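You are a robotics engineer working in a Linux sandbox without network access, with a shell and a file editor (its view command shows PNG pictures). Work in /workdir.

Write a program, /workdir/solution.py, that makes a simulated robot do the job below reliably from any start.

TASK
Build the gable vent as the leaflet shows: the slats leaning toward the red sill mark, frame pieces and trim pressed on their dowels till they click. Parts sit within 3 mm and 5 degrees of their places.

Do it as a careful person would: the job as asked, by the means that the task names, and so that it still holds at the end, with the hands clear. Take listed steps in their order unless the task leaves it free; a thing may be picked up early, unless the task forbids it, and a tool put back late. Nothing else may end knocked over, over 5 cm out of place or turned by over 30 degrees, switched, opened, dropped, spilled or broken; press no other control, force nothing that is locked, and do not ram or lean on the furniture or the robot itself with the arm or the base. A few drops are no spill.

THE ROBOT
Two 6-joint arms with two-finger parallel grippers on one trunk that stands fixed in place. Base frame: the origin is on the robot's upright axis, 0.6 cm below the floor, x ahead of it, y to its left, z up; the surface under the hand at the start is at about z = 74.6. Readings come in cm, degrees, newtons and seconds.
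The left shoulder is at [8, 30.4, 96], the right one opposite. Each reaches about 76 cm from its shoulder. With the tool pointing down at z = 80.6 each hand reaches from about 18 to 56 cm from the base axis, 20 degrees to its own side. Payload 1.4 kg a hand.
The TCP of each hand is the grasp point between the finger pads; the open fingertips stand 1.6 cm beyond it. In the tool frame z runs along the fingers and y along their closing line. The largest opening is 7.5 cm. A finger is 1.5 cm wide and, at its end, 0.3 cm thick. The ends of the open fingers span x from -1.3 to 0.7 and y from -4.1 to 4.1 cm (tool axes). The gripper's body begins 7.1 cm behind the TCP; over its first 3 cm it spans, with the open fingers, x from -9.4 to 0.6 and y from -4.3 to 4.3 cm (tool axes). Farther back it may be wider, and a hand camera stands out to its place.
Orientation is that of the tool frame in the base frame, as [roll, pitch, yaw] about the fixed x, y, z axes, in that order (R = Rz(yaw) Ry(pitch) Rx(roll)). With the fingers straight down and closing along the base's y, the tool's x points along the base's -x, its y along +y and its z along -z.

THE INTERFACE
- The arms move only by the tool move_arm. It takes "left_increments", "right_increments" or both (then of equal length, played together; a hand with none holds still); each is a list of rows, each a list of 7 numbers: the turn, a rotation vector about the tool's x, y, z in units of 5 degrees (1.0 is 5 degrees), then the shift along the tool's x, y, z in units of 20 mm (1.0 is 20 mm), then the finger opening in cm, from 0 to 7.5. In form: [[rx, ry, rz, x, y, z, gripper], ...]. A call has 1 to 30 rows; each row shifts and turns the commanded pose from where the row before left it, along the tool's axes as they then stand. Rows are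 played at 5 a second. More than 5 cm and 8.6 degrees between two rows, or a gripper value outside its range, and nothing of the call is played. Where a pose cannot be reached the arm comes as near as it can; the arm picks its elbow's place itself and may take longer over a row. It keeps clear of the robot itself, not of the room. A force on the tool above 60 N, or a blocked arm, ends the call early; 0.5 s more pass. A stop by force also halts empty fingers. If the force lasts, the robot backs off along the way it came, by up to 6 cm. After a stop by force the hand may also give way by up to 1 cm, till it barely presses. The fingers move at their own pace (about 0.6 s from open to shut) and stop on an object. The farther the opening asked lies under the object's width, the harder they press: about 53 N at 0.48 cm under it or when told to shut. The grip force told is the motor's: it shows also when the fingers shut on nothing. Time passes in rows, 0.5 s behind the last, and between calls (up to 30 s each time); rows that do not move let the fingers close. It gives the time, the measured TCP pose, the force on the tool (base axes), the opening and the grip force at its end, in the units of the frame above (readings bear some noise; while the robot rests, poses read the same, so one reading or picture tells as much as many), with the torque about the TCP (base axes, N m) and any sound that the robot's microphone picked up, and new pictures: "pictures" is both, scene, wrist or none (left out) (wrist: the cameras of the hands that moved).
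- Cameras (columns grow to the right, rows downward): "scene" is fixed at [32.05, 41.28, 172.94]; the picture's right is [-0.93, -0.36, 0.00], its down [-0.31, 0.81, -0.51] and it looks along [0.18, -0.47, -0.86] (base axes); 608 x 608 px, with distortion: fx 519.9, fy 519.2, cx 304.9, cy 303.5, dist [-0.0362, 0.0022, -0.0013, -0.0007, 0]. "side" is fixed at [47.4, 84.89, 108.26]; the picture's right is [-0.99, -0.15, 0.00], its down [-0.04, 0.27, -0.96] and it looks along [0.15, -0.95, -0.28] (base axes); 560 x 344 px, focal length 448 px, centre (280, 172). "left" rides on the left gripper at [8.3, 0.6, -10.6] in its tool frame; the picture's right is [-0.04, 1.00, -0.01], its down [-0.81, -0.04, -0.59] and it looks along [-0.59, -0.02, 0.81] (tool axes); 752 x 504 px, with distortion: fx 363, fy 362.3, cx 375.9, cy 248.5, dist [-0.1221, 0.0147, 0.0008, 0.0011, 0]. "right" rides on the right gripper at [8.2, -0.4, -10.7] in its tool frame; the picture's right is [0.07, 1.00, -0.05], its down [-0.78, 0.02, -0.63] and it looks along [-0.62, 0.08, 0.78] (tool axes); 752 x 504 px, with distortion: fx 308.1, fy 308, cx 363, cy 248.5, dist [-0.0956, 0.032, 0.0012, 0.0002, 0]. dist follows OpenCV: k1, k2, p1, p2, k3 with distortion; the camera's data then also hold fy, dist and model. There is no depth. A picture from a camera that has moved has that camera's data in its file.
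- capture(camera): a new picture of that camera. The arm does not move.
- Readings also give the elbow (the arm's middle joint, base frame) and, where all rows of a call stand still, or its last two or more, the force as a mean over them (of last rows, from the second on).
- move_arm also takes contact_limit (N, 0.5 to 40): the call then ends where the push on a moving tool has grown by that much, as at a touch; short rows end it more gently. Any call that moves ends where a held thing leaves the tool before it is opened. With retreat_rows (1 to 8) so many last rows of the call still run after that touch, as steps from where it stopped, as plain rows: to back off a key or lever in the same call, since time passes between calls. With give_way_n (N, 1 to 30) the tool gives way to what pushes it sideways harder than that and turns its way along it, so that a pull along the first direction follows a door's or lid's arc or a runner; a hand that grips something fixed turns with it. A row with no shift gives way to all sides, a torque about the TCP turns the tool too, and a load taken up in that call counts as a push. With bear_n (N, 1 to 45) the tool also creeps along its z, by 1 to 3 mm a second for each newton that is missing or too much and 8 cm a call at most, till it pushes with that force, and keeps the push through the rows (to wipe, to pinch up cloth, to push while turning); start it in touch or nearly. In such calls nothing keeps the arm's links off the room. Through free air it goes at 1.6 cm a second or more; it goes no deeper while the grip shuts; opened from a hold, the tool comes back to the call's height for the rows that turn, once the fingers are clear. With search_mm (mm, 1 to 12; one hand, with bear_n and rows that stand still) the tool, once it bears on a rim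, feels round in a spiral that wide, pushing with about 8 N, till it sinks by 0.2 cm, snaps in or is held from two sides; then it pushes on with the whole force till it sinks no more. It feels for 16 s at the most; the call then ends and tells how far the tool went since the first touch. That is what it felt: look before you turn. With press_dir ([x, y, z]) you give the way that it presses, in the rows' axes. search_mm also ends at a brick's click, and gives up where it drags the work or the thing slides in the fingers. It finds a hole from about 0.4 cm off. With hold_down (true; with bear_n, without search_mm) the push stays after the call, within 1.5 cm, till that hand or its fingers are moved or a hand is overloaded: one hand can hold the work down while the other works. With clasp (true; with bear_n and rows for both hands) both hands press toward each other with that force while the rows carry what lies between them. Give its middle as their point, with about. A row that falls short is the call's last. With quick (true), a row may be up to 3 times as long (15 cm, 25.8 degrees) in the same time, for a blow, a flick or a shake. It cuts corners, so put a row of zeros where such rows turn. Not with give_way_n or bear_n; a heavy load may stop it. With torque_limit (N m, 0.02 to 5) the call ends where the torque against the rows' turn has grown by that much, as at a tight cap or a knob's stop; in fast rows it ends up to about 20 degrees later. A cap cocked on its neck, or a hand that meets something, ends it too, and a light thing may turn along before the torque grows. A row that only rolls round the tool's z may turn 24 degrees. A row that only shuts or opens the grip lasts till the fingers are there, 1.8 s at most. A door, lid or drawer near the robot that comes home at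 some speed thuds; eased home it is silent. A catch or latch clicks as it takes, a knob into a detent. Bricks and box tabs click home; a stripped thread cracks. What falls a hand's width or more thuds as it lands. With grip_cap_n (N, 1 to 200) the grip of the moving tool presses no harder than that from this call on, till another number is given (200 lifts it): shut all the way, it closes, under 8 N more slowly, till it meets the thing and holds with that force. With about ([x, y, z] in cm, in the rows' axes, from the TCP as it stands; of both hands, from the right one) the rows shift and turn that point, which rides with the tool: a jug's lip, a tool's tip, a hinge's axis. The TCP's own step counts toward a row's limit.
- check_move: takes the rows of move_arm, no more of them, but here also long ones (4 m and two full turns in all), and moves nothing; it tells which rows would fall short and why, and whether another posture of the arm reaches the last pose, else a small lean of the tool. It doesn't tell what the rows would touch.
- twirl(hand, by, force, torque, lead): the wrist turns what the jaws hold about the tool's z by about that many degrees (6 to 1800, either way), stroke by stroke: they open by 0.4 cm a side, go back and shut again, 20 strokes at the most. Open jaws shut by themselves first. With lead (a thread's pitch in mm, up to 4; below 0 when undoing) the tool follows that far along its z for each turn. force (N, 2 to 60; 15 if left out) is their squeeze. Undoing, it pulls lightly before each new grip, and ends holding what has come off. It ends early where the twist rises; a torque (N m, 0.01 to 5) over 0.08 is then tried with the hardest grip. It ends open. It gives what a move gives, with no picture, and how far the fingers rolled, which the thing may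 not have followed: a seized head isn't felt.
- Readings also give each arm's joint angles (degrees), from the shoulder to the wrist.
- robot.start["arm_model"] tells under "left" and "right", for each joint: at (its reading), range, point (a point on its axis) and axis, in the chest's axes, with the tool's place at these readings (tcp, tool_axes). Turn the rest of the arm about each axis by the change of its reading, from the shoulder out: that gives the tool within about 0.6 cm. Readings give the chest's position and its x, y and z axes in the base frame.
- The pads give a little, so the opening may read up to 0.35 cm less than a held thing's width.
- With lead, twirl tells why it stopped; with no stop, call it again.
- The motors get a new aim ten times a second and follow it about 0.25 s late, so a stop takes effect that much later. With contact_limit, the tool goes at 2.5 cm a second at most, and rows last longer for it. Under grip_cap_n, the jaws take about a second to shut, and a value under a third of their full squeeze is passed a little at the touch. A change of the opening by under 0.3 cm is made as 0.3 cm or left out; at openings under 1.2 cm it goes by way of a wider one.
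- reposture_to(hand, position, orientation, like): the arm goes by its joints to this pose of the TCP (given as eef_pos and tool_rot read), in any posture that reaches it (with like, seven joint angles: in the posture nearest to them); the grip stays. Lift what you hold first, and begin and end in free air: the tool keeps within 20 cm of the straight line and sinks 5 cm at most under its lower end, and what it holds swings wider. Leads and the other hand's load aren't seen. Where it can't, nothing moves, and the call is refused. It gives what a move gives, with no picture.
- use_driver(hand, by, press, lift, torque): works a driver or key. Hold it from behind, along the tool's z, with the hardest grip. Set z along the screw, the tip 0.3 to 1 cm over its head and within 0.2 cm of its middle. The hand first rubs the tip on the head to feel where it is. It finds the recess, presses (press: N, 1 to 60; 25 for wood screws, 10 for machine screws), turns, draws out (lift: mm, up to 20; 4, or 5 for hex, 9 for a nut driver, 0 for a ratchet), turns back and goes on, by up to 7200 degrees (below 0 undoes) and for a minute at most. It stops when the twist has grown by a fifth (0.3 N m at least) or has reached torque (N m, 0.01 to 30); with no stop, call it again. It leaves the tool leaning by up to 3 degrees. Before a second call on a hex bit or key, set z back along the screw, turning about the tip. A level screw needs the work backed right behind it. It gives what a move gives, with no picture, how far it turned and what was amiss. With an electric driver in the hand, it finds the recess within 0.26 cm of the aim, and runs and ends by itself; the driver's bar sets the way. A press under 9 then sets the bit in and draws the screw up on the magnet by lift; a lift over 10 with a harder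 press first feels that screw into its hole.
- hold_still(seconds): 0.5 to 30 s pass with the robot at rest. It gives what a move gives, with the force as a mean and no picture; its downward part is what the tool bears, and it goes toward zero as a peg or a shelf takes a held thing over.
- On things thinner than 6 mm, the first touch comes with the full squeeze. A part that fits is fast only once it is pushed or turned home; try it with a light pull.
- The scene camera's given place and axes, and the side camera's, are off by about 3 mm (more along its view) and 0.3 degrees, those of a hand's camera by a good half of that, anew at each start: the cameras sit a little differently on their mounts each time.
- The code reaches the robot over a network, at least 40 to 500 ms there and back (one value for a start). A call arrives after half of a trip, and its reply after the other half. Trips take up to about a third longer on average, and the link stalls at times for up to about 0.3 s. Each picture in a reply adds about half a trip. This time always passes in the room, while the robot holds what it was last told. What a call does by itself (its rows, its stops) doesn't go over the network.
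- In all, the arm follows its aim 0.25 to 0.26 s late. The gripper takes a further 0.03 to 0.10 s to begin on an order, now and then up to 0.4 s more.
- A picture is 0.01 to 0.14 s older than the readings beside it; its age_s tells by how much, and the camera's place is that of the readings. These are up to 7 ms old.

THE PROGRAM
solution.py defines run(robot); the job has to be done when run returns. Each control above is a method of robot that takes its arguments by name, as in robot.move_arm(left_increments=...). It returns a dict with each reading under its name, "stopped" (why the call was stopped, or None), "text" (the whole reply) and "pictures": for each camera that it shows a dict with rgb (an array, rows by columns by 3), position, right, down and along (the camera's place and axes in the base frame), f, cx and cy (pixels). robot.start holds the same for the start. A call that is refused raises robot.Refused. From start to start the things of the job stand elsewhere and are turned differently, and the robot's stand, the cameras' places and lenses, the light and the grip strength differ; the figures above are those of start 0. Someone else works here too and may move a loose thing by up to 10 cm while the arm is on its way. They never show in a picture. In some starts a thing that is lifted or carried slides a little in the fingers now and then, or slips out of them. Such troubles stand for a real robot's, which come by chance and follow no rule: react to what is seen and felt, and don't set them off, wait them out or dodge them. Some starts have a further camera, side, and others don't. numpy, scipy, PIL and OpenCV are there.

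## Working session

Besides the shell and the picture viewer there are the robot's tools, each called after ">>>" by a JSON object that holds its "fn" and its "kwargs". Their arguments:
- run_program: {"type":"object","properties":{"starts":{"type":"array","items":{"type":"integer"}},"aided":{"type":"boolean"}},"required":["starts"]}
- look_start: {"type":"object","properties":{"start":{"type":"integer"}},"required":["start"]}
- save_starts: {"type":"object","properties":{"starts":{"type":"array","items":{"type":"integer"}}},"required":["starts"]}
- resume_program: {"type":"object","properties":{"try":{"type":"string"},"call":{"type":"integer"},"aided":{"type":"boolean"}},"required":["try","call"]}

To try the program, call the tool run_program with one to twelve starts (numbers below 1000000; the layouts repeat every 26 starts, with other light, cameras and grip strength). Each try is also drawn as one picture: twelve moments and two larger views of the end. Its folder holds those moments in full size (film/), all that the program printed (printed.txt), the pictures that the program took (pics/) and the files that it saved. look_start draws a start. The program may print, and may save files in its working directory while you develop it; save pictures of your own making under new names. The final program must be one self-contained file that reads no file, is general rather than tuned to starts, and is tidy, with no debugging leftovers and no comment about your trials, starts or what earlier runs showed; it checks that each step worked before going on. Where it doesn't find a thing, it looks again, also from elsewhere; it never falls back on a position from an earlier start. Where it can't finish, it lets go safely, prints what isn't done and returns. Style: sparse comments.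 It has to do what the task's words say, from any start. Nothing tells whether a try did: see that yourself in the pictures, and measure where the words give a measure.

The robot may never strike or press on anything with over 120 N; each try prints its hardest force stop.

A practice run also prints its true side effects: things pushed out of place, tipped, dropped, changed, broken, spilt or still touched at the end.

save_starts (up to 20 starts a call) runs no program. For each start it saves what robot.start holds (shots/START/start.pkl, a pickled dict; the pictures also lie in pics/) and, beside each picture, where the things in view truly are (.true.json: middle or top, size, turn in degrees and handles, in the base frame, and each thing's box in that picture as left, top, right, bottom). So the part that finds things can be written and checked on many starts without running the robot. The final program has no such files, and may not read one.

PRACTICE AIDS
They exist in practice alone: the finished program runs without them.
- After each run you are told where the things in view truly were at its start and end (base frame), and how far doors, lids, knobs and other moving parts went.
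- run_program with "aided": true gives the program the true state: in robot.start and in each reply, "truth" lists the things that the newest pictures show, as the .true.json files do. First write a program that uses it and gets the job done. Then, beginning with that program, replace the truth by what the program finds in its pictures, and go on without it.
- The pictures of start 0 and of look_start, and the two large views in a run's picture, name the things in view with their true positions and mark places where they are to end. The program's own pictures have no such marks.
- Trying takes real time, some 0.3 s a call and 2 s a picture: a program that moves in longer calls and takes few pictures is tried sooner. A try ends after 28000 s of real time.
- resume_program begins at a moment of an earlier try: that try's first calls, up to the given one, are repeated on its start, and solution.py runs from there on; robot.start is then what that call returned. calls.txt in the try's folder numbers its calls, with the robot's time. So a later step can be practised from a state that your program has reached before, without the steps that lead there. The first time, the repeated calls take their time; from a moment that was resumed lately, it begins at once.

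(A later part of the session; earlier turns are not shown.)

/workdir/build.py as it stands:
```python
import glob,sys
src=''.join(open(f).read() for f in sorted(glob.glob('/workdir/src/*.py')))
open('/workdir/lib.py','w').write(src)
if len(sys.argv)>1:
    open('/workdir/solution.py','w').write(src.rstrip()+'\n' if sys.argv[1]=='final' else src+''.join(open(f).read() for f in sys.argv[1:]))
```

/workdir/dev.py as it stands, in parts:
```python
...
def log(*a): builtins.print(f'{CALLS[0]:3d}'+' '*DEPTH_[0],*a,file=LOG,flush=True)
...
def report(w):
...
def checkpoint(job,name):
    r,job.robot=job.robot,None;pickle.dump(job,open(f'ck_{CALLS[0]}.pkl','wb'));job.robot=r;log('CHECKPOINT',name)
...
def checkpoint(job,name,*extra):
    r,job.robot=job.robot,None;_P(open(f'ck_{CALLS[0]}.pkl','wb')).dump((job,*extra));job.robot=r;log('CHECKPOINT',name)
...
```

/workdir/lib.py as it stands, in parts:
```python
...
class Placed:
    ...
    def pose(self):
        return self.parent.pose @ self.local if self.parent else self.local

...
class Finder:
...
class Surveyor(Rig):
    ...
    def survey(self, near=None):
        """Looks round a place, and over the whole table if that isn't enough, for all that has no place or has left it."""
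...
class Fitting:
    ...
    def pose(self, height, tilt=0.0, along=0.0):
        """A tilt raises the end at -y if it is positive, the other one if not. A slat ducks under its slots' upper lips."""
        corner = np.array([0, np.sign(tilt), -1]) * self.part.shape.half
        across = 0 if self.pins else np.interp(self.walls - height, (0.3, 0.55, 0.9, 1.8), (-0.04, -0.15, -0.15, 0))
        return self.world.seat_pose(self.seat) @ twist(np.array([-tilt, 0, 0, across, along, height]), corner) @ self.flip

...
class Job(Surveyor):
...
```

```bash
cd /workdir && cat src/c_vision.py && cat src/b_shapes.py
```

```text
# ---------------------------------------------------------------- pictures

OPPONENT = np.array([[0.3, 0.5, 0.2], [1.1, -1.1, 0], [0.45, 0.45, -0.9]], np.float32)
LINE_ERROR = 0.45  # pixels


def lookup(image, uv):
    """Bilinear samples of an image at any array of pixel positions."""
    flat = np.asarray(uv, np.float32).reshape(-1, 2)
    padded = np.zeros((len(flat) // 512 * 512 + 512, 2), np.float32)
    padded[:len(flat)] = flat
    out = cv2.remap(image, padded.reshape(-1, 512, 2), None, cv2.INTER_LINEAR, borderMode=cv2.BORDER_REPLICATE)
    return out.reshape(len(padded), -1)[:len(flat)].reshape(np.shape(uv)[:-1] + image.shape[2:]).astype(np.float32)


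def likeness(material, rgb):
    """From 0 to 1: how well colours suit a material."""
    r, g, b = np.moveaxis(np.log(rgb + 12), -1, 0)
    red, yellow, glare = r - g, g - b, ramp(rgb[..., 0], 215, 250)
    if material == "any":
        return np.ones_like(red)
    if material == "green":
        return ramp(red, -0.02, -0.1)
    if material == "screen":
        return ramp(rgb[..., 1], 170, 110) * ramp(abs(red), 0.25, 0.14) * ramp(yellow, 0.25, 0.12)
    if material == "red":
        return ramp(red - 0.5 * yellow, 0.18, 0.38)
    if material == "cedar":
        return ramp(red - 0.25 * yellow, 0.1, 0.2)
    if material == "white":
        shade = ramp(rgb[..., 1], 170, 120)
        return ramp(abs(red) - 0.08 * shade, 0.17, 0.11) * ramp(yellow - 0.12 * shade, 0.17, 0.08) * ramp(rgb[..., 1], 35, 70)
    return ramp(red, -0.1, -0.02) * ramp(red, 0.38, 0.27) * ramp(yellow + 0.05 * glare, 0.02, 0.09)


class View:
    """A picture with its camera; `blocked` marks the pixels that the robot covers."""

    def __init__(self, picture):
        smooth = cv2.GaussianBlur(np.asarray(picture["rgb"], np.float32), (0, 0), 0.7)
        self.rgb, self.gain, self.size = np.uint8(smooth + 0.49), 1, np.array(smooth.shape[1::-1])
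        self.focal = np.array([picture["f"], picture.get("fy", picture["f"])])
        self.centre = np.array([picture["cx"], picture["cy"]])
        self.dist = np.array(picture.get("dist", np.zeros(5)), float)
        self.pose = shift(picture["position"])
        self.pose[:3, :3] = Rotation.from_matrix(np.transpose([picture[k] for k in ("right", "down", "along")])).as_matrix()
        self.widest = 1.3 * norm(self.size / 2 / self.focal)
        self.blocked = np.zeros(self.rgb.shape[:2], np.uint8)
        colour = 100 * smooth @ OPPONENT.T
        self.light = np.uint16(cv2.GaussianBlur(colour[..., 0], (0, 0), 3) + 4000)
        self.slopes = [np.int16(cv2.Scharr(colour, cv2.CV_32F, *d, scale=1 / 32)) for d in ((1, 0), (0, 1))]
        self.grain = float(np.percentile(norm(self.slopes[0][::3, ::3]), 35))

    @property
    def eye(self):
        return self.pose[:3, 3]

    def project(self, points):
        p = (points - self.eye) @ self.pose[:3, :3]
        depth = np.maximum(p[..., 2], 1e-2)
        x, y = p[..., 0] / depth, p[..., 1] / depth
        k1, k2, p1, p2, k3 = self.dist
        near = x * x + y * y < self.widest ** 2
        r = np.where(near, x * x + y * y, self.widest ** 2)
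        gain = 1 + r * (k1 + r * (k2 + r * k3))
        u = x * gain + near * (2 * p1 * x * y + p2 * (r + 2 * x * x))
        v = y * gain + near * (2 * p2 * x * y + p1 * (r + 2 * y * y))
        return np.clip(np.stack([u, v], -1) * self.focal + self.centre, -4000, 4000)

    def rays(self, uv):
        flat = seen = (uv - self.centre) / self.focal
        for _ in range(10):
            rays = np.concatenate([flat, np.ones_like(flat[..., :1])], -1) @ self.pose[:3, :3].T
            flat = flat + seen - (self.project(self.eye + rays) - self.centre) / self.focal
        return rays

    def free(self, uv, border=3):
        inside = ((uv > border) & (uv < self.size - 1 - border)).all(-1)
        px = np.clip(np.rint(uv).astype(int), 0, self.size - 1)
        return inside & (self.blocked[px[..., 1], px[..., 0]] == 0)

    def sees(self, points, things):
        seen = self.free(self.project(points))
        for thing in things if seen.any() else ():
            back = inv(thing.pose)
            eye, index = apply(back, self.eye), np.flatnonzero(seen)
            rays = apply(back, points[index]) - eye
            near = norm(np.cross(unit(rays), eye)) < norm(thing.shape.half)
            index, rays = index[near], rays[near] + 1e-9
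            for centre, half in thing.shape.boxes:
                a, b = (centre - half + 0.012 - eye) / rays, (centre + half - 0.012 - eye) / rays
                enter, leave = np.minimum(a, b).max(1), np.maximum(a, b).min(1)
                seen[index[(enter < leave) & (enter < 1) & (leave > 0)]] = False
        return seen

    def likeness(self, material, uv):
        return likeness(material, lookup(self.rgb, uv) * self.gain)


def outline(view, thing, others, spacing):
    """Visible edge samples: place, picture normal, weight, half length in pixels, which sides show the thing, line."""
    shape, R = thing.shape, thing.pose[:3, :3]
    points = apply(thing.pose, shape.points)
    uv = view.project(points)
    run = view.project(points + shape.steps @ R.T) - uv
    share = np.minimum(norm(run) * np.maximum(shape.weights, 1) / spacing, 1) * view.free(uv) * (norm(points - view.eye) > 5)
    facing = np.einsum("nfk,nk->nf", shape.faces, unit(points - view.eye) @ R).max(1)
    share *= (facing > 0.08) | ~shape.faces[:, 1].any(1)
    index = np.flatnonzero(np.diff(np.floor(np.r_[0, np.cumsum(share)] + 0.5)))
    index = index[view.sees(points[index], [thing, *others])]
    points, uv, run = points[index], uv[index], run[index]
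    normal = unit(run[:, ::-1] * (1, -1))
    inward = np.einsum("nfk,nk->nf", view.project(points[:, None] + shape.faces[index] @ R.T * 0.5) - uv[:, None], normal)
    sides = np.stack([(inward < -0.8).any(1), (inward > 0.8).any(1)], 1)
    reach = np.minimum(shape.room[index] * norm(run) / norm(shape.steps[index]) * 0.7, 4)
    found = [(points, normal, np.minimum(shape.weights[index], 1), reach, sides, shape.lines[index])]
    for k, foot in enumerate(shape.dowels):
        rings = apply(thing.pose, foot + shape.dowel_rings)
        across = 2 * shape.dowel_rings[0, 0, 0] * view.focal[0] / norm(rings[0, 0] - view.eye)
        if across < 5 or not view.sees(rings.mean(1)[1:], [thing, *others]).all():
            continue
        flat = view.project(rings)
        up = np.radians(heading(flat[2].mean(0) - flat[0].mean(0)))
        a = up + np.radians([90, 270, 90, 270, 0, 180, 45, 135, 225, 315][:10 if across > 12 else 6])
        normal = np.c_[np.cos(a), np.sin(a)]
        best = (flat.reshape(-1, 2) @ normal.T).argmax(0)
        points = rings.reshape(-1, 3)[best]
        k4 = best[:4] % rings.shape[1]
        points[:4] = rings[0, k4] + (rings[1, k4] - rings[0, k4]) * np.array([0.3, 0.3, 0.7, 0.7])[:, None]
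        keep = view.sees(points, [thing, *others])
        n = keep.sum()
        found.append((points[keep], normal[keep], np.ones(n), np.full(n, across / 10), np.zeros((n, 2), bool), [-1 - k] * n))
    return [np.concatenate(column) for column in zip(*found)]


class Edges:
    """The picture's edges near a model's outline: per sample, a few offsets along the normal with their strengths."""

    def __init__(self, views, things, others, pivot, root, spacing, widest):
        rows = []
        for view, thing in itertools.product(views, things):
            rest = [t for t in (*things, *others) if t is not thing]
            points, normal, weight, reach, sides, lines = outline(view, thing, rest, spacing)
            if not len(points):
                continue
            uv = view.project(points)
            slope = np.einsum("nak,nk->na", view.project(points[:, None] + 0.01 * np.eye(3)) - uv[:, None], normal) * 100
            arm = points - pivot
            jacobian = np.c_[np.radians(np.cross(arm, slope)), slope, (arm * slope).sum(1)]
            span = int(np.clip(2.5 * np.percentile(norm(jacobian[:, :len(root)] @ root), 90) + 3, 4, widest))
            offset, strength = self.search(view, thing.shape.material, uv, normal, reach, sides, span)
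            rows.append((jacobian, weight, offset, strength, slope, lines + 1000 * len(rows)))
        self.count = sum(len(r[0]) for r in rows)
        if self.count:
            self.jacobian, self.weight, self.offset, self.strength, self.slope, lines = map(np.concatenate, zip(*rows))
            self.firsts = np.flatnonzero(np.diff(lines, prepend=np.inf))

    @staticmethod
    def search(view, material, uv, normal, reach, sides, span, keep=7):
        tangent = normal[:, ::-1] * (1, -1)
        steps = np.arange(-span - 1, span + 2)
        spots = uv[:, None] + steps[:, None] * normal[:, None]
        taps = spots + (np.linspace(-1, 1, 3)[:, None, None] * reach[:, None] * tangent)[:, :, None]
        gx, gy = (lookup(g, taps).mean(0) for g in view.slopes)
        across, along = (norm(gx * d[:, 0, None, None] + gy * d[:, 1, None, None]) for d in (normal, tangent))
        before, here, after = across[:, :-2], across[:, 1:-1], across[:, 2:]
        clear = np.maximum(here - 1.2 * along[:, 1:-1] - 0.6 * view.grain, 0) * ((here > before) & (here >= after))
        clear = clear / (clear + 0.012 * lookup(view.light, spots[:, 1:-1]))
        offset = steps[1:-1] + np.clip(0.5 * (after - before) / np.maximum(2 * here - before - after, 1e-6), -0.5, 0.5)
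        for side, k in zip(sides.T, (-2, 2)):
            like = view.likeness(material, spots[side, 1:-1] + k * normal[side, None])
            clear[side] *= 0.25 + 0.75 * like
        best = np.argsort(-clear, 1)[:, :keep]
        return np.take_along_axis(offset, best, 1), np.take_along_axis(clear, best, 1)

    def match(self, moved, blur):
        return self.strength * np.exp(-0.5 * ((self.offset - moved[:, None]) / blur) ** 2)

    def score(self, moved, blur):
        return self.weight @ self.match(moved, blur).max(1)

    def explore(self, J, home, count):
        """Good starting points among many random draws from the prior."""
        draws = np.random.default_rng(0).normal(size=(count, J.shape[1])) * np.linspace(0.3, 1.4, count)[:, None] + home
        blur = np.clip(np.median(norm(J)) / 3, 1.2, 4)
        steps = np.arange(-45, 46)
        table = (self.strength[:, :, None] * np.exp(-0.5 * ((self.offset[:, :, None] - steps) / blur) ** 2)).max(1)
        cells = np.clip(np.rint(draws @ J.T).astype(int) + 45, 0, 90)
        scores = table[np.arange(len(J)), cells] @ self.weight - ((draws - home) ** 2).sum(1) / 2
        return draws[np.argsort(-scores)[:8]], blur

    def equations(self, J, w, aim):
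        """Normal equations, allowing that each line as a whole is seen a little off its place."""
        rows = np.c_[J, aim]
        sums = np.add.reduceat(rows.T * w, self.firsts, 1)
        both = (rows.T * w) @ rows - sums / (np.add.reduceat(w, self.firsts) + LINE_ERROR ** -2) @ sums.T
        return both[:-1, :-1], both[:-1, -1]

    def descend(self, J, home, u, blurs):
        for blur in blurs:
            match = self.match(J @ u, blur)
            total = match.sum(1)
            aim = (match * self.offset).sum(1) / (total + 1e-9)
            w = self.weight * total / (total + 0.15) / max(blur, 0.8) ** 2
            info, pull = self.equations(J, w, aim)
            u = np.linalg.solve(info + np.eye(len(u)), pull + home)
        return self.score(J @ u, 1.0) - ((u - home) ** 2).sum() / 2, u, w, aim


def joinery(view, thing, others):
    """Evidence, for or against, that dowels stick out and holes gape where a thing has them."""
    points, normal, _, reach, _, lines = outline(view, thing, others, 9)
    steep, pins, total = unit(view.eye - thing.middle) @ thing.pose[:3, 2], lines < 0, 0.0
    if pins.any():
        inside = np.tile((True, False), (pins.sum(), 1))
        offset, strength = Edges.search(view, "pine", view.project(points[pins]), normal[pins], reach[pins], inside, 4)
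        total += ((strength * np.exp(-offset ** 2 / 6)).max(1) - 0.25).sum() / 6 * ramp(abs(steep), 0.8, 0.55)
    for hole in thing.shape.holes:
        ring = apply(thing.pose, hole + np.vstack([0 * Z, 0.65 * turn("z", range(0, 360, 60))[:, :3, 0]]))
        if -steep * view.focal[0] / norm(ring[0] - view.eye) > 5 and view.sees(ring, [thing, *others]).all():
            light = lookup(view.rgb, view.project(ring)).mean(1) + 1
            total += np.clip(1 - 2.7 * light[0] / np.median(light[1:]), -0.3, 0.7)
    return total


def agreement(met):
    """From 0 to 1, out of how much was met and how much was looked for: of a whole outline, and of its ends."""
    return min(met[0, 0] / (met[0, 1] + 2), 1.35 * (met[1, 0] + 2) / (met[1, 1] + 3))


class Fit:
    """Moves things as one body, within the prior `root`, till their outlines meet the pictures' edges.

    A seventh row of root lets their size change. info and pull are the normal equations for a further twist and
    change of size."""

    def __init__(self, views, things, others, root, pivot=None, spacing=7, draws=1500, rounds=3, fine=False):
        pivot = things[0].middle if pivot is None else pivot
        others = [t for t in others if t not in things]
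        u = np.zeros(root.shape[1])
        self.motion, self.growth = np.eye(4), 0.0
        for k in range(fine, fine + rounds):
            moved = [Thing(t.kind, t.shape.scaled(1 + self.growth), self.motion @ t.pose) for t in things]
            edges = Edges(views, moved, others, apply(self.motion, pivot), root, spacing * (1 if k else 1.5),
                          (40, 7, 4)[min(k, 2)])
            if edges.count < 8:
                self.met = np.zeros((2, 2))
                break
            J = edges.jacobian[:, :len(root)] @ root
            starts, blurs = [0 * u], [2, 1.5, 1, 0.8, 0.7] if k < 2 else [0.8, 0.7, 0.6]
            if k == 0 and draws:
                more, blur = edges.explore(J, -u, draws)
                starts, blurs = starts + list(more), np.geomspace(1.5 * blur, 1, 8)
            _, step, w, aim = max((edges.descend(J, -u, start, blurs) for start in starts), key=lambda r: r[0])
            u = u + step
            self.motion, self.growth = twist(root @ u, pivot), sum(root[6:] @ u)
            weights = edges.weight * (unit(edges.slope) @ moved[0].pose[:3, 1]) ** [[0], [2]]
            self.met = np.c_[weights @ edges.match(J @ step, 1.0).max(1), weights.sum(1)]
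            self.info, self.pull = edges.equations(edges.jacobian, w, aim - J @ step)
        self.pose, self.quality, self.count = self.motion @ things[0].pose, agreement(self.met), self.met[0, 1]


# ---------------------------------------------------------------- the kit, at its nominal size

FRAME, WINDOW, WINDOW_DEPTH = (10.99, 14.0, 0.555), (6.95, 10.61), 0.82
SILL_MARK = (2.335, 12.845, 13.81)
JAMB, RAIL, SLAT = (1.12, 12.625, 2.325), (0.928, 6.854, 2.325), (0.36, 7.36, 2.5)
LONG_TRIM, SHORT_TRIM, BEAD = (1.86, 13.56, 0.725), (1.86, 6.395, 0.725), (0.37, 0.25)
BOARD, SIGN = (12.61, 14.95, 0.374), (4.62, 0.24, 1.95)
JAMB_DOWEL, RAIL_DOWEL, JAMB_INSET = (8.32, 9.37), (4.21, 11.71), 0.288
DOWEL_RADIUS, DOWEL_HEIGHT, DOWEL_CHAMFER, HOLE_RADIUS = 0.35, 1.0, 0.12, 0.384
SLOT_PITCH, SLOT_DEPTH, SLOT_HALF, SLOT_FLARE, LEAN = 4.024, 0.58, 0.503, 0.178, 35.0
KIT = {"frame": 1, "board": 2, "left jamb": 1, "right jamb": 1, "rail": 2, "slat": 5, "long trim": 2, "short trim": 2}
CORNERS = grid((-1, 1), (-1, 1), (-1, 1))


class Shape:
    """The boxes that a thing fills and the edges that it shows. x runs across it, y along it, z up."""

    def __init__(self, material, half, flips=""):
        self.material, self.half = material, np.array(half, float)
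        self.flips = np.array([np.eye(4)] + [turn(axis, 180) for axis in flips])
        self.boxes, self.dowels, self.holes, self.samples = [], [], [], []
        # Which material shows where, in units of half, and what share of it is enough.
        self.patches = [(material, grid((-0.7, 0, 0.7), np.linspace(-0.92, 0.92, 9), (-0.6, 0.6)), 0.85)]

    def edge(self, a, b, face=(0, 0, 0), other_face=(0, 0, 0), weight=1.0):
        a, b = np.array(a, float), np.array(b, float)
        length = norm(b - a)
        n = max(1, int(length / 0.25))
        self.samples.append([[*(a + t * (b - a)), *((b - a) / n), *face, *other_face, weight, min(t, 1 - t) * length]
                             for t in (np.arange(n) + 0.5) / n])

    def box(self, centre, half, skip=lambda middle: False, coloured=True):
        centre, half = np.array(centre, float), np.array(half, float)
        self.boxes.append([centre, half])
        for k, s, t in itertools.product(range(3), (-1, 1), (-1, 1)):
            along, u, v = np.roll(np.eye(3), -k, 0)
            middle = s * u + t * v
            if not skip(middle):
                ends = (centre + (middle + end * along) * half for end in (-1, 1))
                self.edge(*ends, -s * u * coloured, -t * v * coloured)

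    def hole(self, centre):
        self.holes.append(centre)
        self.samples.append([[*(centre + HOLE_RADIUS * out), *(np.cross(Z, out) * 0.2), *out, 0, 0, 0, 2.5, 0.08]
                             for out in turn("z", range(0, 360, 30))[:, :3, 0]])

    def finish(self):
        s, self.lines = np.vstack(self.samples), np.concatenate([[k] * len(run) for k, run in enumerate(self.samples)])
        self.points, self.steps, self.faces = s[:, :3], s[:, 3:6], s[:, 6:12].reshape(-1, 2, 3)
        self.weights, self.room = s[:, 12], s[:, 13]
        self.boxes = np.array(self.boxes)
        self.dowels, self.holes = (np.reshape(p, (-1, 3)) for p in (self.dowels, self.holes))
        a = np.radians(np.arange(0, 360, 15))
        rings = [(DOWEL_RADIUS, 0), (DOWEL_RADIUS, DOWEL_HEIGHT - 2 * DOWEL_CHAMFER),
                 (DOWEL_RADIUS - DOWEL_CHAMFER, DOWEL_HEIGHT)]
        self.dowel_rings = np.array([np.c_[r * np.cos(a), r * np.sin(a), 0 * a + z] for r, z in rings])
        pin = np.array([DOWEL_RADIUS, DOWEL_RADIUS, DOWEL_HEIGHT / 2])
        self.solids = np.array([*self.boxes, *([p + pin * Z, pin] for p in self.dowels)])
        skin = grid(*(np.linspace(-1, 1, int(h / 0.7) + 2) for h in self.half))
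        self.hull = np.vstack([skin[(abs(skin) == 1).sum(1) > 1] * self.half, self.dowels + DOWEL_HEIGHT * Z])
        return self

    def scaled(self, size):
        shape = copy.copy(self)
        for name in ("half", "points", "steps", "room", "boxes", "dowels", "holes", "dowel_rings", "solids", "hull"):
            setattr(shape, name, getattr(self, name) * size)
        return shape


def frame_shape():
    (w, l, t), (ww, wl), (mark, inner, outer) = FRAME, WINDOW, SILL_MARK
    s = Shape("pine", FRAME)
    s.box((0, 0, 0), FRAME)
    s.boxes = [[(0, 0, -WINDOW_DEPTH / 2), (ww, wl, t - WINDOW_DEPTH / 2)]]
    for k in (-1, 1):
        s.boxes += [[(k * (w + ww) / 2, 0, 0), ((w - ww) / 2, l, t)], [(0, k * (l + wl) / 2, 0), (ww, (l - wl) / 2, t)]]
        for a, b, out in (((k * ww, -wl), (k * ww, wl), k * X), ((-ww, k * wl), (ww, k * wl), k * Y)):
            s.edge((*a, t), (*b, t), out)
            s.edge((*a, t - WINDOW_DEPTH), (*b, t - WINDOW_DEPTH), weight=0.3)
        s.dowels += [(k * x, j * y, t) for x, y in (JAMB_DOWEL, RAIL_DOWEL) for j in (-1, 1)]
        s.edge((k * mark, -inner, t), (k * mark, -outer, t), k * X, weight=2)
    s.edge((-mark, -inner, t), (mark, -inner, t), Y, weight=2)
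    beside_lettering = np.outer((-mark, mark), np.linspace(0.6, 0.85, 6)).ravel()
    s.patches = [("screen", grid(np.linspace(-0.8, 0.8, 4) * ww, np.linspace(-0.85, 0.85, 6) * wl, [0]) / FRAME, 0.7),
                 ("red", grid(beside_lettering, [-(inner + outer) / 2], [t]) / FRAME, 0.4)]
    return s.finish()


def jamb_shape(inward):
    t, l, h = JAMB
    s = Shape("pine", JAMB)
    s.box((0, 0, 0), JAMB, skip=lambda m: m[0] == inward and m[2] != 0)
    x, floor, slope, back = inward * t, inward * (t - SLOT_DEPTH), np.tan(np.radians(LEAN)), -inward * X
    top, bottom = [-l], [-l]
    for y in SLOT_PITCH * np.arange(-2, 3):
        for k in (-1, 1):
            wall = y + k * SLOT_HALF
            top.append(wall - h * slope + k * SLOT_FLARE)
            bottom.append(wall + h * slope)
            s.edge((x, bottom[-1], -h), (x, wall - (h - 0.8) * slope, h - 0.8), k * Y)
            s.edge((x, top[-1], h), (floor, top[-1], h), k * Y)
        s.edge((floor, top[-2], h), (floor, top[-1], h), back)
    for ends, z in ((top + [l], h), (bottom + [l], -h)):
        for a, b in zip(ends[::2], ends[1::2]):
            s.edge((x, a, z), (x, b, z), back, -np.sign(z) * Z)
    for k in (-1, 1):
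        s.dowels.append((-inward * JAMB_INSET, k * JAMB_DOWEL[1], h))
        s.hole((-inward * JAMB_INSET, k * JAMB_DOWEL[1], -h))
    return s.finish()


def rail_shape():
    s = Shape("pine", RAIL, "z")
    s.box((0, 0, 0), RAIL)
    for k in (-1, 1):
        s.dowels.append((0, k * RAIL_DOWEL[0], RAIL[2]))
        s.hole((0, k * RAIL_DOWEL[0], -RAIL[2]))
    return s.finish()


def slat_shape():
    s = Shape("cedar", SLAT, "zxy")
    s.box((0, 0, 0), SLAT)
    return s.finish()


def trim_shape(half, hole):
    (w, l, h), inner, bead = half, half[0] - BEAD[0], BEAD[1]
    s = Shape("white", half, "z")
    s.box((0, 0, -bead / 2), (w, l, h - bead / 2), skip=lambda m: m[2] == 1)
    for k in (-1, 1):
        s.boxes.append([(k * (w + inner) / 2, 0, h - bead / 2), ((w - inner) / 2, l, bead / 2)])
        s.edge((k * w, -l, h), (k * w, l, h), -k * X, -Z)
        s.edge((-inner, k * l, h - bead), (inner, k * l, h - bead), -k * Y, -Z)
    for z, k in itertools.product((-h, h - bead), (-1, 1)):
        s.hole((0, k * hole, z))
    return s.finish()


def board_shape():
    s = Shape("green", BOARD)
    s.box((0, 0, 0), BOARD)
    s.box((0, BOARD[1] - SIGN[1], BOARD[2] + SIGN[2]), SIGN, coloured=False)
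    s.patches = [("green", grid(*[np.linspace(-0.93, 0.93, 9)] * 2, [1]), 0.3)]
    return s.finish()


SHAPES = {"frame": frame_shape(), "board": board_shape(), "left jamb": jamb_shape(1), "right jamb": jamb_shape(-1),
          "rail": rail_shape(), "slat": slat_shape(), "long trim": trim_shape(LONG_TRIM, JAMB_DOWEL[1]),
          "short trim": trim_shape(SHORT_TRIM, RAIL_DOWEL[0])}


class Seat:
    """A part's place on the frame, whose sill is at -y."""

    def __init__(self, name, kind, place, attitude=np.eye(4)):
        self.name, self.kind, self.place, self.attitude, self.part = name, kind, np.array(place), attitude, None

    def local(self, size):
        return shift(self.place * size) @ self.attitude


def leaflet():
    low, high = FRAME[2] + JAMB[2], FRAME[2] + 2 * JAMB[2] + LONG_TRIM[2]
    across, sides, ends = turn("z", 90), (("left", -1), ("right", 1)), (("head", 1), ("sill", -1))
    return [*(Seat(f"{n} jamb", f"{n} jamb", (k * (JAMB_DOWEL[0] - JAMB_INSET), 0, low)) for n, k in sides),
            *(Seat(f"{n} rail", "rail", (0, k * RAIL_DOWEL[1], low), across) for n, k in ends),
            *(Seat(f"slat {k + 3}", "slat", (0, k * SLOT_PITCH, low), turn("x", LEAN) @ across) for k in range(2, -3, -1)),
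            *(Seat(f"{n} trim", "long trim", (k * JAMB_DOWEL[0], 0, high)) for n, k in sides),
            *(Seat(f"{n} trim", "short trim", (0, k * RAIL_DOWEL[1], high), across) for n, k in ends)]


class Thing:
    def __init__(self, kind, shape, pose):
        self.kind, self.shape, self.pose = kind, shape, pose

    @property
    def middle(self):
        return self.pose[:3, 3]

    def at(self, pose):
        return Thing(self.kind, self.shape, pose)


def box_distance(points, solids):
    out = abs(points[..., None, :] - solids[:, 0]) - solids[:, 1]
    return (norm(np.maximum(out, 0)) + np.minimum(out.max(-1), 0)).min(-1)
```

```bash
cd /workdir && cat > t_b1.py <<'EOF'
def _p(self,seat):
    if self.world.edge is None: self.survey()
Job.persist=_p
_ts=Surveyor.take_stock
def ts(self,views):
    checkpoint(self,'stock',views);_ts(self,views);log(report(self.world))
Surveyor.take_stock=ts
_bw=Finder.best_way_round
def bw(self,kinds,thing):
    r=_bw(self,kinds,thing);log('bw',kinds,f'{r[0]:.2f}',r[1].kind,r[1].middle,r[1].pose[2,:3]);return r
Finder.best_way_round=bw
EOF
python3 build.py dev.py t_b1.py && python3 smoke.py; df -h /workdir | tail -1; cat src/e_world.py
```

```text
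 10  adrift 2 [  42.75  -21.4    14.43   55.86   22.34 -113.81] [ 12.   7.  11. -18.   1. -12.]
 12  see l fr62/101 
 12 PRINT Stopping: enough
 12 give_up 
 12  PRINT enough
 12  PRINT enough
 12 PRINT Not done: left jamb, right jamb, head rail, sill rail, slat 5, slat 4, slat 3, slat 2, slat 1, left trim, right trim, head trim, sill trim
 12 END 0s 1cpu MB 144
/dev/vda        252G   30G   52G  37% /
# ---------------------------------------------------------------- the work table as it is believed to be

# The robot's platform, mast and shoulders, as boxes.
TRUNK = np.array([[(0, 0, 82), (16, 45, 5.5)], [(0, 0, 130), (5, 5, 45)], *([shoulder(side), (6.5, 7, 7)] for side in SIDE)])
SCREEN_TINT = (0.99, 1, 1.035)
SIGHTING_FLOOR = np.diag([0.05, 0.05, 0.05, 0.012, 0.012, 0.012, 0.001]) ** 2


class Sighting:
    """What one picture tells about one body's pose relative to the camera."""

    def __init__(self, world, view, body, fit):
        self.world, self.view, self.body, self.size = world, view, body, world.size
        self.quality, self.count, self.relative = fit.quality, fit.count, inv(view.pose) @ fit.pose
        axes = np.eye(7)
        axes[:6, :6] = spread(1, 1, fit.pose)
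        info, pull = 1.5 * axes.T @ fit.info @ axes, 1.5 * axes.T @ fit.pull
        soften = np.linalg.inv(np.eye(7) + info @ SIGHTING_FLOOR)
        values, vectors = np.linalg.eigh(soften @ info)
        values = np.sqrt(np.maximum(values, 1e-6))
        self.scale, self.residual = (vectors * values).T, vectors.T @ soften @ pull / values

    def __call__(self):
        camera, pose = self.view.camera, self.body.pose
        J = spread(1, 1, pose).T @ (self.body.jacobian(pose[:3, 3]) - camera.jacobian(pose[:3, 3]))
        off = np.r_[between(np.eye(4), inv(pose) @ camera.pose @ self.relative), self.size - self.world.size]
        return self.scale @ np.vstack([J, self.world.rows[0]]), self.residual + self.scale @ off


class World:
    def __init__(self, start):
        self.belief, self.size, self.table, self.shapes = Belief(), 1.02, 74.5, {}
        self.rows = self.belief.enrol(np.diag([0.04, 1.0]), self.correct)
        self.correct(np.zeros(2))
        self.arms = {side: Arm(self.belief, side, start) for side in SIDE}
        self.overhead = Placed(self.belief)
        self.overhead.put(View(start["pictures"]["scene"]).pose, 0.3, (0.3, 0.3, 0.6))
        self.bodies = [Body(self.belief, kind, self.shapes) for kind, count in KIT.items() for _ in range(count)]
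        # The arms stay short of what may stand behind the farthest thing of the kit.
        self.edge, self.farthest, self.gains, self.homes = None, 62, {}, {}
        self.frame, self.boards, self.parts = self.bodies[0], self.bodies[1:3], self.bodies[3:]

    def correct(self, step):
        self.size, self.table = self.size + step[0], self.table + step[1]
        self.shapes.update({kind: shape.scaled(self.size) for kind, shape in SHAPES.items()})

    def known(self, *but):
        return [body for body in self.bodies if body.local is not None and body not in but]

    def stack(self, body):
        return [body, *(b for b in self.known() if b.parent is body)]

    def other(self, arm):
        return self.arms[OTHER[arm.side]]

    def seat_pose(self, seat):
        return self.frame.pose @ seat.local(self.size)

    def over_frame(self, part):
        return (abs(apply(inv(self.frame.pose) @ part.pose, part.shape.hull)) < self.frame.shape.half - 1)[:, :2].all(1).any()

    def inland(self, points):
        """How far points lie behind the table's near edge."""
        return points[..., :2] @ self.edge[:2] - self.edge[2]

    def lay_flat(self, body):
        """Takes in that a body lies on the table."""
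        def measure():
            J, up = body.jacobian(body.middle), body.pose[:3, 2]
            half = body.shape.half[2]
            H = np.array([J[0], J[1], J[5] - self.rows[1] - half * self.rows[0]])
            z = np.array([np.degrees(up[1]), -np.degrees(up[0]), self.table + half - body.middle[2]])
            return H / 0.02, z / 0.02
        self.belief.learn([measure])

    def view(self, name, picture):
        view = View(picture)
        view.arm = self.arms.get(name)
        view.camera = view.arm.camera if view.arm else self.overhead
        view.pose, view.q = view.camera.pose, view.arm and view.arm.q
        view.gain = self.gains.get(view.camera, 1)
        for arm in self.arms.values():
            block(view, arm.hulls(), 5 if arm is view.arm else 2)
        return view

    def balance_colours(self, views):
        """Takes each camera's colour cast out, going by the frame's grey screen."""
        points, others = apply(self.frame.pose, self.frame.shape.patches[0][1] * self.frame.shape.half), self.known(self.frame)
        for camera in {view.camera for view in views} - set(self.gains):
            own = [view for view in views if view.camera is camera]
            greys = np.vstack([lookup(view.rgb, view.project(points))[view.sees(points, others)] for view in own])
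            if len(greys) > 8:
                self.gains[camera] = np.clip(np.median(greys[:, 1:2] / (greys + 0.1), 0) * SCREEN_TINT, 0.8, 1.25)
                for view in own:
                    view.gain = self.gains[camera]

    def together(self, body, anchor):
        root, vent = self.belief.root(body.jacobian(body.middle) - anchor.jacobian(body.middle)), self.stack(self.frame)
        return (body in vent) == (anchor in vent) and np.linalg.norm(root[:3]) / 20 + np.linalg.norm(root[3:]) < 0.3

    def study(self, views, focus=None):
        """Matches the bodies to each picture, group by rigid group, then the one in focus to all pictures at once."""
        for view in views:
            if view.arm:
                view.arm.visit(view.q)
            view.pose, view.met = view.camera.pose, {}
            still = {body: body.at(body.pose) for body in self.known()}
            shown = {body: outline(view, thing, [t for t in still.values() if t is not thing], 7)[2].sum()
                     for body, thing in still.items() if body is not focus}
            waiting = sorted((body for body in shown if shown[body] >= 12), key=shown.get, reverse=True)
            while waiting:
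                groups = [[b for b in waiting if self.together(b, anchor)] for anchor in waiting[:4]]
                group = max(groups, key=lambda bodies: sum(map(shown.get, bodies)))
                waiting = [body for body in waiting if body not in group]
                self.sight([view], group)
        if focus:
            self.sight(views, [focus], focus.parent is not self.frame)
        for arm in self.arms.values():
            arm.visit(arm.q)

    def sight(self, views, group, restless=False):
        pivot = np.mean([body.middle for body in group], 0)
        roots = [self.belief.root(group[0].jacobian(pivot) - view.camera.jacobian(pivot)) for view in views]
        root = np.hstack([max(roots, key=np.linalg.norm), spread(0.1, 0.04)])
        things, others = [b.at(b.pose) for b in group], [b.at(b.pose) for b in self.known(*group)]
        whole, sightings = None, []
        for widen in (0.9, 4):
            if whole is None or whole.quality < (0.65 if restless else 0.45):
                draws = int(np.clip(1500 * np.linalg.norm(root[:3]) * widen, 300, 9000))
                fit = Fit(views, things, others, root * widen, pivot, draws=draws)
                whole = fit if whole is None or fit.quality > whole.quality + 0.08 else whole
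        things = [t.at(whole.motion @ t.pose) for t in things]
        for view, (body, thing) in itertools.product(views, zip(group, things)):
            fit = Fit([view], [thing], things + others, spread(0.4, 0.08), draws=0, rounds=1, fine=True)
            view.met[body] = fit.met
            if min(whole.quality, fit.quality) > 0.36 and fit.count >= 12:
                sightings.append(Sighting(self, view, body, fit))
        surprises = [self.belief.surprise(*sighting()) for sighting in sightings if sighting.quality > 0.5]
        if restless and max(surprises, default=0) > 6:
            group[0].doubt(3, 0.5)
        elif group[0] in self.stack(self.frame) and whole.count > 100 and min(surprises, default=0) > 5:
            self.frame.doubt((0, 0, 3), (1, 1, 0))
        sightings = [sighting for sighting in sightings if self.belief.surprise(*sighting()) < 9]
        if sightings:
            self.belief.learn(sightings)
        for view in views:
            view.pose = view.camera.pose

    def trace(self, views, body, starts, least, degrees, cm, axes=None):
        """Seeks a body and what rides on it from each of several starting poses, and tells whether it was found."""
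        group = self.stack(body)
        others, root = [b.at(b.pose) for b in self.known(*group)], spread(degrees, cm, axes)
        fits = [Fit(views, [b.at(pose @ inv(body.pose) @ b.pose) for b in group], others, root, spacing=9) for pose in starts]
        best = max(fits, key=lambda fit: fit.quality * fit.count / (fit.count + 15))
        if best.quality > least:
            body.put(best.pose, np.divide(degrees, 5), np.divide(cm, 5), body.parent, axes)
        return best.quality > least

    def set_right(self, views, part):
        """Turns a part's believed pose over if its dowels show on the other side, and tells whether it did."""
        others = [b.at(b.pose) for b in self.known(part)]
        for view in views if len(part.shape.dowels) == 2 and not part.fixed else ():
            if part in view.met and agreement(view.met[part]) > 0.5:
                for_it, against = (joinery(view, part.at(pose), others) for pose in part.pose @ turn("x", (0, 180)))
                part.right_way_up = min(part.right_way_up + for_it - against, 1.5)
        if part.right_way_up > -0.15:
            return False
        part.put(part.pose @ turn("x", 180), 1, 0.1, part.parent)
        part.right_way_up *= -1
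        return True

    def set_sill(self, views):
        """Turns the bare frame's believed pose round if the red mark shows at its other end."""
        frame, others = self.frame, self.known(self.frame)
        here, there = (sum(view.likeness("red", view.project(mark)) @ view.sees(mark, others) for view in views)
                       for mark in apply(frame.pose @ turn("z", (0, 180)), frame.shape.patches[1][1] * frame.shape.half))
        if there > here + 3 and len(self.stack(frame)) == 1:
            frame.put(frame.pose @ turn("z", 180), 1, 0.15)
            self.lay_flat(frame)

    def clearance(self, points, radii, things):
        """For each cloud of balls, its gap to the bounds of the work space, then to each thing; 3 cm at most."""
        radii = np.broadcast_to(radii, points.shape[:-1])
        gaps = np.full((len(points), len(things) + 1), 3.0)
        floor = np.minimum(np.minimum(points[..., 2] - self.table, self.farthest - points[..., 0]) - radii, 3)
        close = points[..., 0] < 27
        floor[close] = np.minimum(floor[close], box_distance(points[close], TRUNK) - radii[close] - 0.5)
        gaps[:, 0] = floor.min(1)
        low, high = (points - radii[..., None]).min(1) - 3, (points + radii[..., None]).max(1) + 3
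        for k, thing in enumerate(things, 1):
            pose, solids = thing.pose, thing.shape.solids
            corners = apply(pose, (solids[:, None, 0] + CORNERS * solids[:, None, 1]).reshape(-1, 3))
            clouds = np.flatnonzero(((low < corners.max(0)) & (high > corners.min(0))).all(1))
            i, j = np.nonzero(points[clouds, :, 2] - radii[clouds] < corners[:, 2].max() + 3)
            i = clouds[i]
            local = apply(inv(pose), points[i, j])
            near = (abs(local) - (abs(solids[:, 0]) + solids[:, 1]).max(0)).max(1) - radii[i, j] < 3
            np.minimum.at(gaps[:, k], i[near], box_distance(local[near], solids) - radii[i, j][near])
        return gaps

    def hand_clearance(self, tools, width, things):
        return self.clearance(hand_points(tools, width), HAND_SKIN[:, 3], things)
```

>>> {"fn": "run_program", "kwargs": {"starts": [730], "aided": true}}

```text
start 730: the program ran to its end; ended at 196 s after 70 calls; force stops 0; side effects: none; picture: runs/068_start730/film.png
truly, at the start (base frame, cm): screened back frame middle [50.3, 6.9, 76.0], turned -6.0 degrees; cedar slat middle [34.6, -23.8, 78.2], turned 98.0 degrees; cedar slat middle [38.1, -23.3, 78.2], turned 98.0 degrees; cedar slat middle [41.6, -22.8, 78.2], turned -82.0 degrees; cedar slat middle [45.1, -22.4, 78.2], turned 98.0 degrees; cedar slat middle [48.5, -21.9, 78.2], turned 98.0 degrees; left jamb middle [31.7, 32.6, 76.9], turned -158.0 degrees; right jamb middle [37.2, 26.8, 78.6], turned 97.0 degrees; frame rail middle [51.9, -21.6, 78.6], turned 94.0 degrees; frame rail middle [56.6, -19.5, 78.6], turned 98.0 degrees; long trim middle [40.2, 45.8, 76.5], turned 88.0 degrees; long trim middle [38.2, 39.6, 76.5], turned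 91.0 degrees; short trim middle [38.7, -39.3, 76.5], turned 38.0 degrees; short trim middle [68.4, -32.5, 76.1], turned -177.0 degrees; slat board middle [47.9, -26.5, 77.2], turned -82.0 degrees; jamb board middle [38.8, 36.3, 77.2], turned -89.0 degrees
truly, at the end (base frame, cm): screened back frame middle [50.3, 6.9, 76.0], turned -6.0 degrees; cedar slat middle [34.6, -23.8, 78.2], turned 98.0 degrees; cedar slat middle [38.1, -23.3, 78.2], turned 98.0 degrees; cedar slat middle [41.6, -22.8, 78.2], turned -82.0 degrees; cedar slat middle [45.1, -22.4, 78.2], turned 98.0 degrees; cedar slat middle [48.5, -21.9, 78.2], turned 98.0 degrees; left jamb middle [31.7, 32.6, 76.9], turned -158.0 degrees; right jamb middle [37.2, 26.8, 78.6], turned 97.0 degrees; frame rail middle [51.9, -21.6, 78.6], turned 94.0 degrees; frame rail middle [56.6, -19.5, 78.6], turned 98.0 degrees; long trim middle [40.2, 45.8, 76.5], turned 88.0 degrees; long trim middle [38.2, 39.6, 76.5], turned 91.0 degrees; short trim middle [38.7, -39.3, 76.5], turned 38.0 degrees; short trim middle [68.4, -32.5, 76.1], turned -177.0 degrees; jamb board middle [38.8, 36.3, 77.2], turned -89.0 degrees; slat board middle [47.9, -26.5, 77.2], turned -82.0 degrees
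```

```bash
cd /workdir && cp final_067.txt solution.py && grep -v "adrift\| see " runs/068_start730/log.txt | cut -c1-220 | head -90; ls runs/068_start730
```

```text
  0 survey 
  4  bw {'frame'} 0.64 frame [50.52  8.6  75.07] [0. 0. 1.]
  4  bw {'frame'} 0.64 frame [50.51  8.6  75.07] [0. 0. 1.]
 40  CHECKPOINT stock
 40  take_stock 
 40   bw {'board'} 0.53 board [38.46 36.44 75.26] [-0. -0.  1.]
 40   bw {'board'} 0.53 board [ 47.83 -26.27  75.25] [-0.  0.  1.]
 40   bw {'board'} 0.53 board [ 47.83 -26.27  75.25] [-0.  0.  1.]
 40   bw {'board'} 0.53 board [ 47.83 -26.27  75.25] [-0.  0.  1.]
 40   bw {'right jamb', 'left jamb'} 0.24 left jamb [31.62 32.24 76.87] [-1.  0. -0.]
 40   bw {'right jamb', 'left jamb'} 0.14 left jamb [ 56.02 -14.17  77.86] [0.   0.02 1.  ]
 40   bw {'slat'} 0.70 slat [ 48.49 -21.66  78.19] [-0.01  0.    1.  ]
 40   bw {'slat'} 0.72 slat [ 38.02 -23.12  78.15] [0. 0. 1.]
 40   bw {'slat'} 0.70 slat [ 48.49 -21.66  78.19] [-0.01  0.    1.  ]
 40   bw {'slat'} 0.76 slat [ 41.54 -22.62  78.16] [-0. -0.  1.]
 40   bw {'slat'} 0.78 slat [ 45.05 -22.14  78.18] [0.02 0.   1.  ]
 40   bw {'slat'} 0.70 slat [ 48.49 -21.66  78.19] [-0.01  0.    1.  ]
 40   bw {'slat'} 0.81 slat [ 48.49 -21.66  78.19] [-0.01  0.    1.  ]
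 40   bw {'slat'} 0.80 slat [ 48.49 -21.66  78.19] [ 0.01 -0.    1.  ]
 40   bw {'slat'} 0.72 slat [ 34.55 -23.61  78.17] [0. 0. 1.]
 40   bw {'slat'} 0.14 slat [ 34.37 -22.91  77.22] [-0.06  0.01  1.  ]
 40   bw {'long trim'} 0.68 long trim [38.08 39.65 76.4 ] [ 0.01 -0.01  1.  ]
 40   bw {'long trim'} 0.74 long trim [40.03 45.91 76.4 ] [-0.  0.  1.]
 40   bw {'long trim'} 0.68 long trim [38.08 39.65 76.4 ] [-0.01  0.01  1.  ]
 40   bw {'long trim'} 0.28 long trim [81.7   2.06 75.9 ] [-0.03 -0.    1.  ]
 40   bw {'rail'} 0.73 rail [ 51.86 -21.38  78.03] [0. 0. 1.]
 40   bw {'rail'} 0.61 rail [ 56.53 -19.26  78.01] [ 0.01 -0.    1.  ]
 40   bw {'rail'} 0.65 rail [ 56.53 -19.26  78.01] [ 0.01 -0.    1.  ]
 40   bw {'rail'} 0.65 rail [ 56.53 -19.26  78.01] [ 0.01 -0.    1.  ]
 40   bw {'short trim'} 0.69 short trim [ 38.77 -39.    76.36] [-0.03  0.    1.  ]
 40   bw {'short trim'} 0.68 short trim [ 38.77 -39.    76.36] [ 0.03 -0.    1.  ]
 40   bw {'short trim'} 0.76 short trim [ 68.33 -32.11  76.06] [0.02 0.07 1.  ]
 40   bw {'short trim'} 0.76 short trim [ 68.34 -32.11  76.06] [0.02 0.07 1.  ]
 40   bw {'right jamb', 'left jamb'} 0.24 left jamb [31.69 32.19 76.81] [-1.  0. -0.]
 40   bw {'right jamb', 'left jamb'} 0.24 left jamb [31.69 32.19 76.81] [-1.  0. -0.]
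 40  sz-0.007 off[-0.14  0.26 -0.1 ] edge[ 1.    0.07 24.3 ] fr0 bo0 bo0 [left jamb NONE] [right jamb NONE] ra0 ra0 sl0 sl0 sl0 sl0 sl0 lo0 lo0 sh0 sh0
 66  CHECKPOINT stock
 66  take_stock 
 66   bw {'right jamb', 'left jamb'} 0.24 left jamb [37.01 27.98 76.92] [-1.    0.02 -0.02]
 66   bw {'right jamb', 'left jamb'} 0.22 left jamb [31.67 32.18 76.81] [-1.   -0.   -0.01]
 66   bw {'slat'} 0.73 slat [ 48.49 -21.62  78.13] [ 0.   -0.01  1.  ]
 66   bw {'slat'} 0.73 slat [ 48.49 -21.62  78.13] [ 0.   -0.01  1.  ]
 66   found slat@[ 48 -22  78] 0.00 [ 0.   -0.01  1.  ]
 66   bw {'right jamb', 'left jamb'} 0.25 left jamb [37.01 27.97 76.91] [-1.    0.02 -0.02]
 66   bw {'right jamb', 'left jamb'} 0.22 left jamb [31.67 32.17 76.81] [-1.   -0.   -0.01]
 66  sz-0.007 off[-0.13  0.26 -0.12] edge[ 1.    0.07 24.3 ] fr0 bo0 bo0 [left jamb NONE] [right jamb NONE] ra0 ra0 sl0 sl0 sl0 sl0 sl0 lo0 lo0 sh0 sh0
 66 restore 
 68 restore 
 70 PRINT Not done: left jamb, right jamb, head rail, sill rail, slat 5, slat 4, slat 3, slat 2, slat 1, left trim, right trim, head trim, sill trim
 70 END 241s 96cpu MB 355
calls.txt
ck_40.pkl
ck_66.pkl
film
film.png
log.txt
ov
pics
printed.txt
rec.pkl
solution.py
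```

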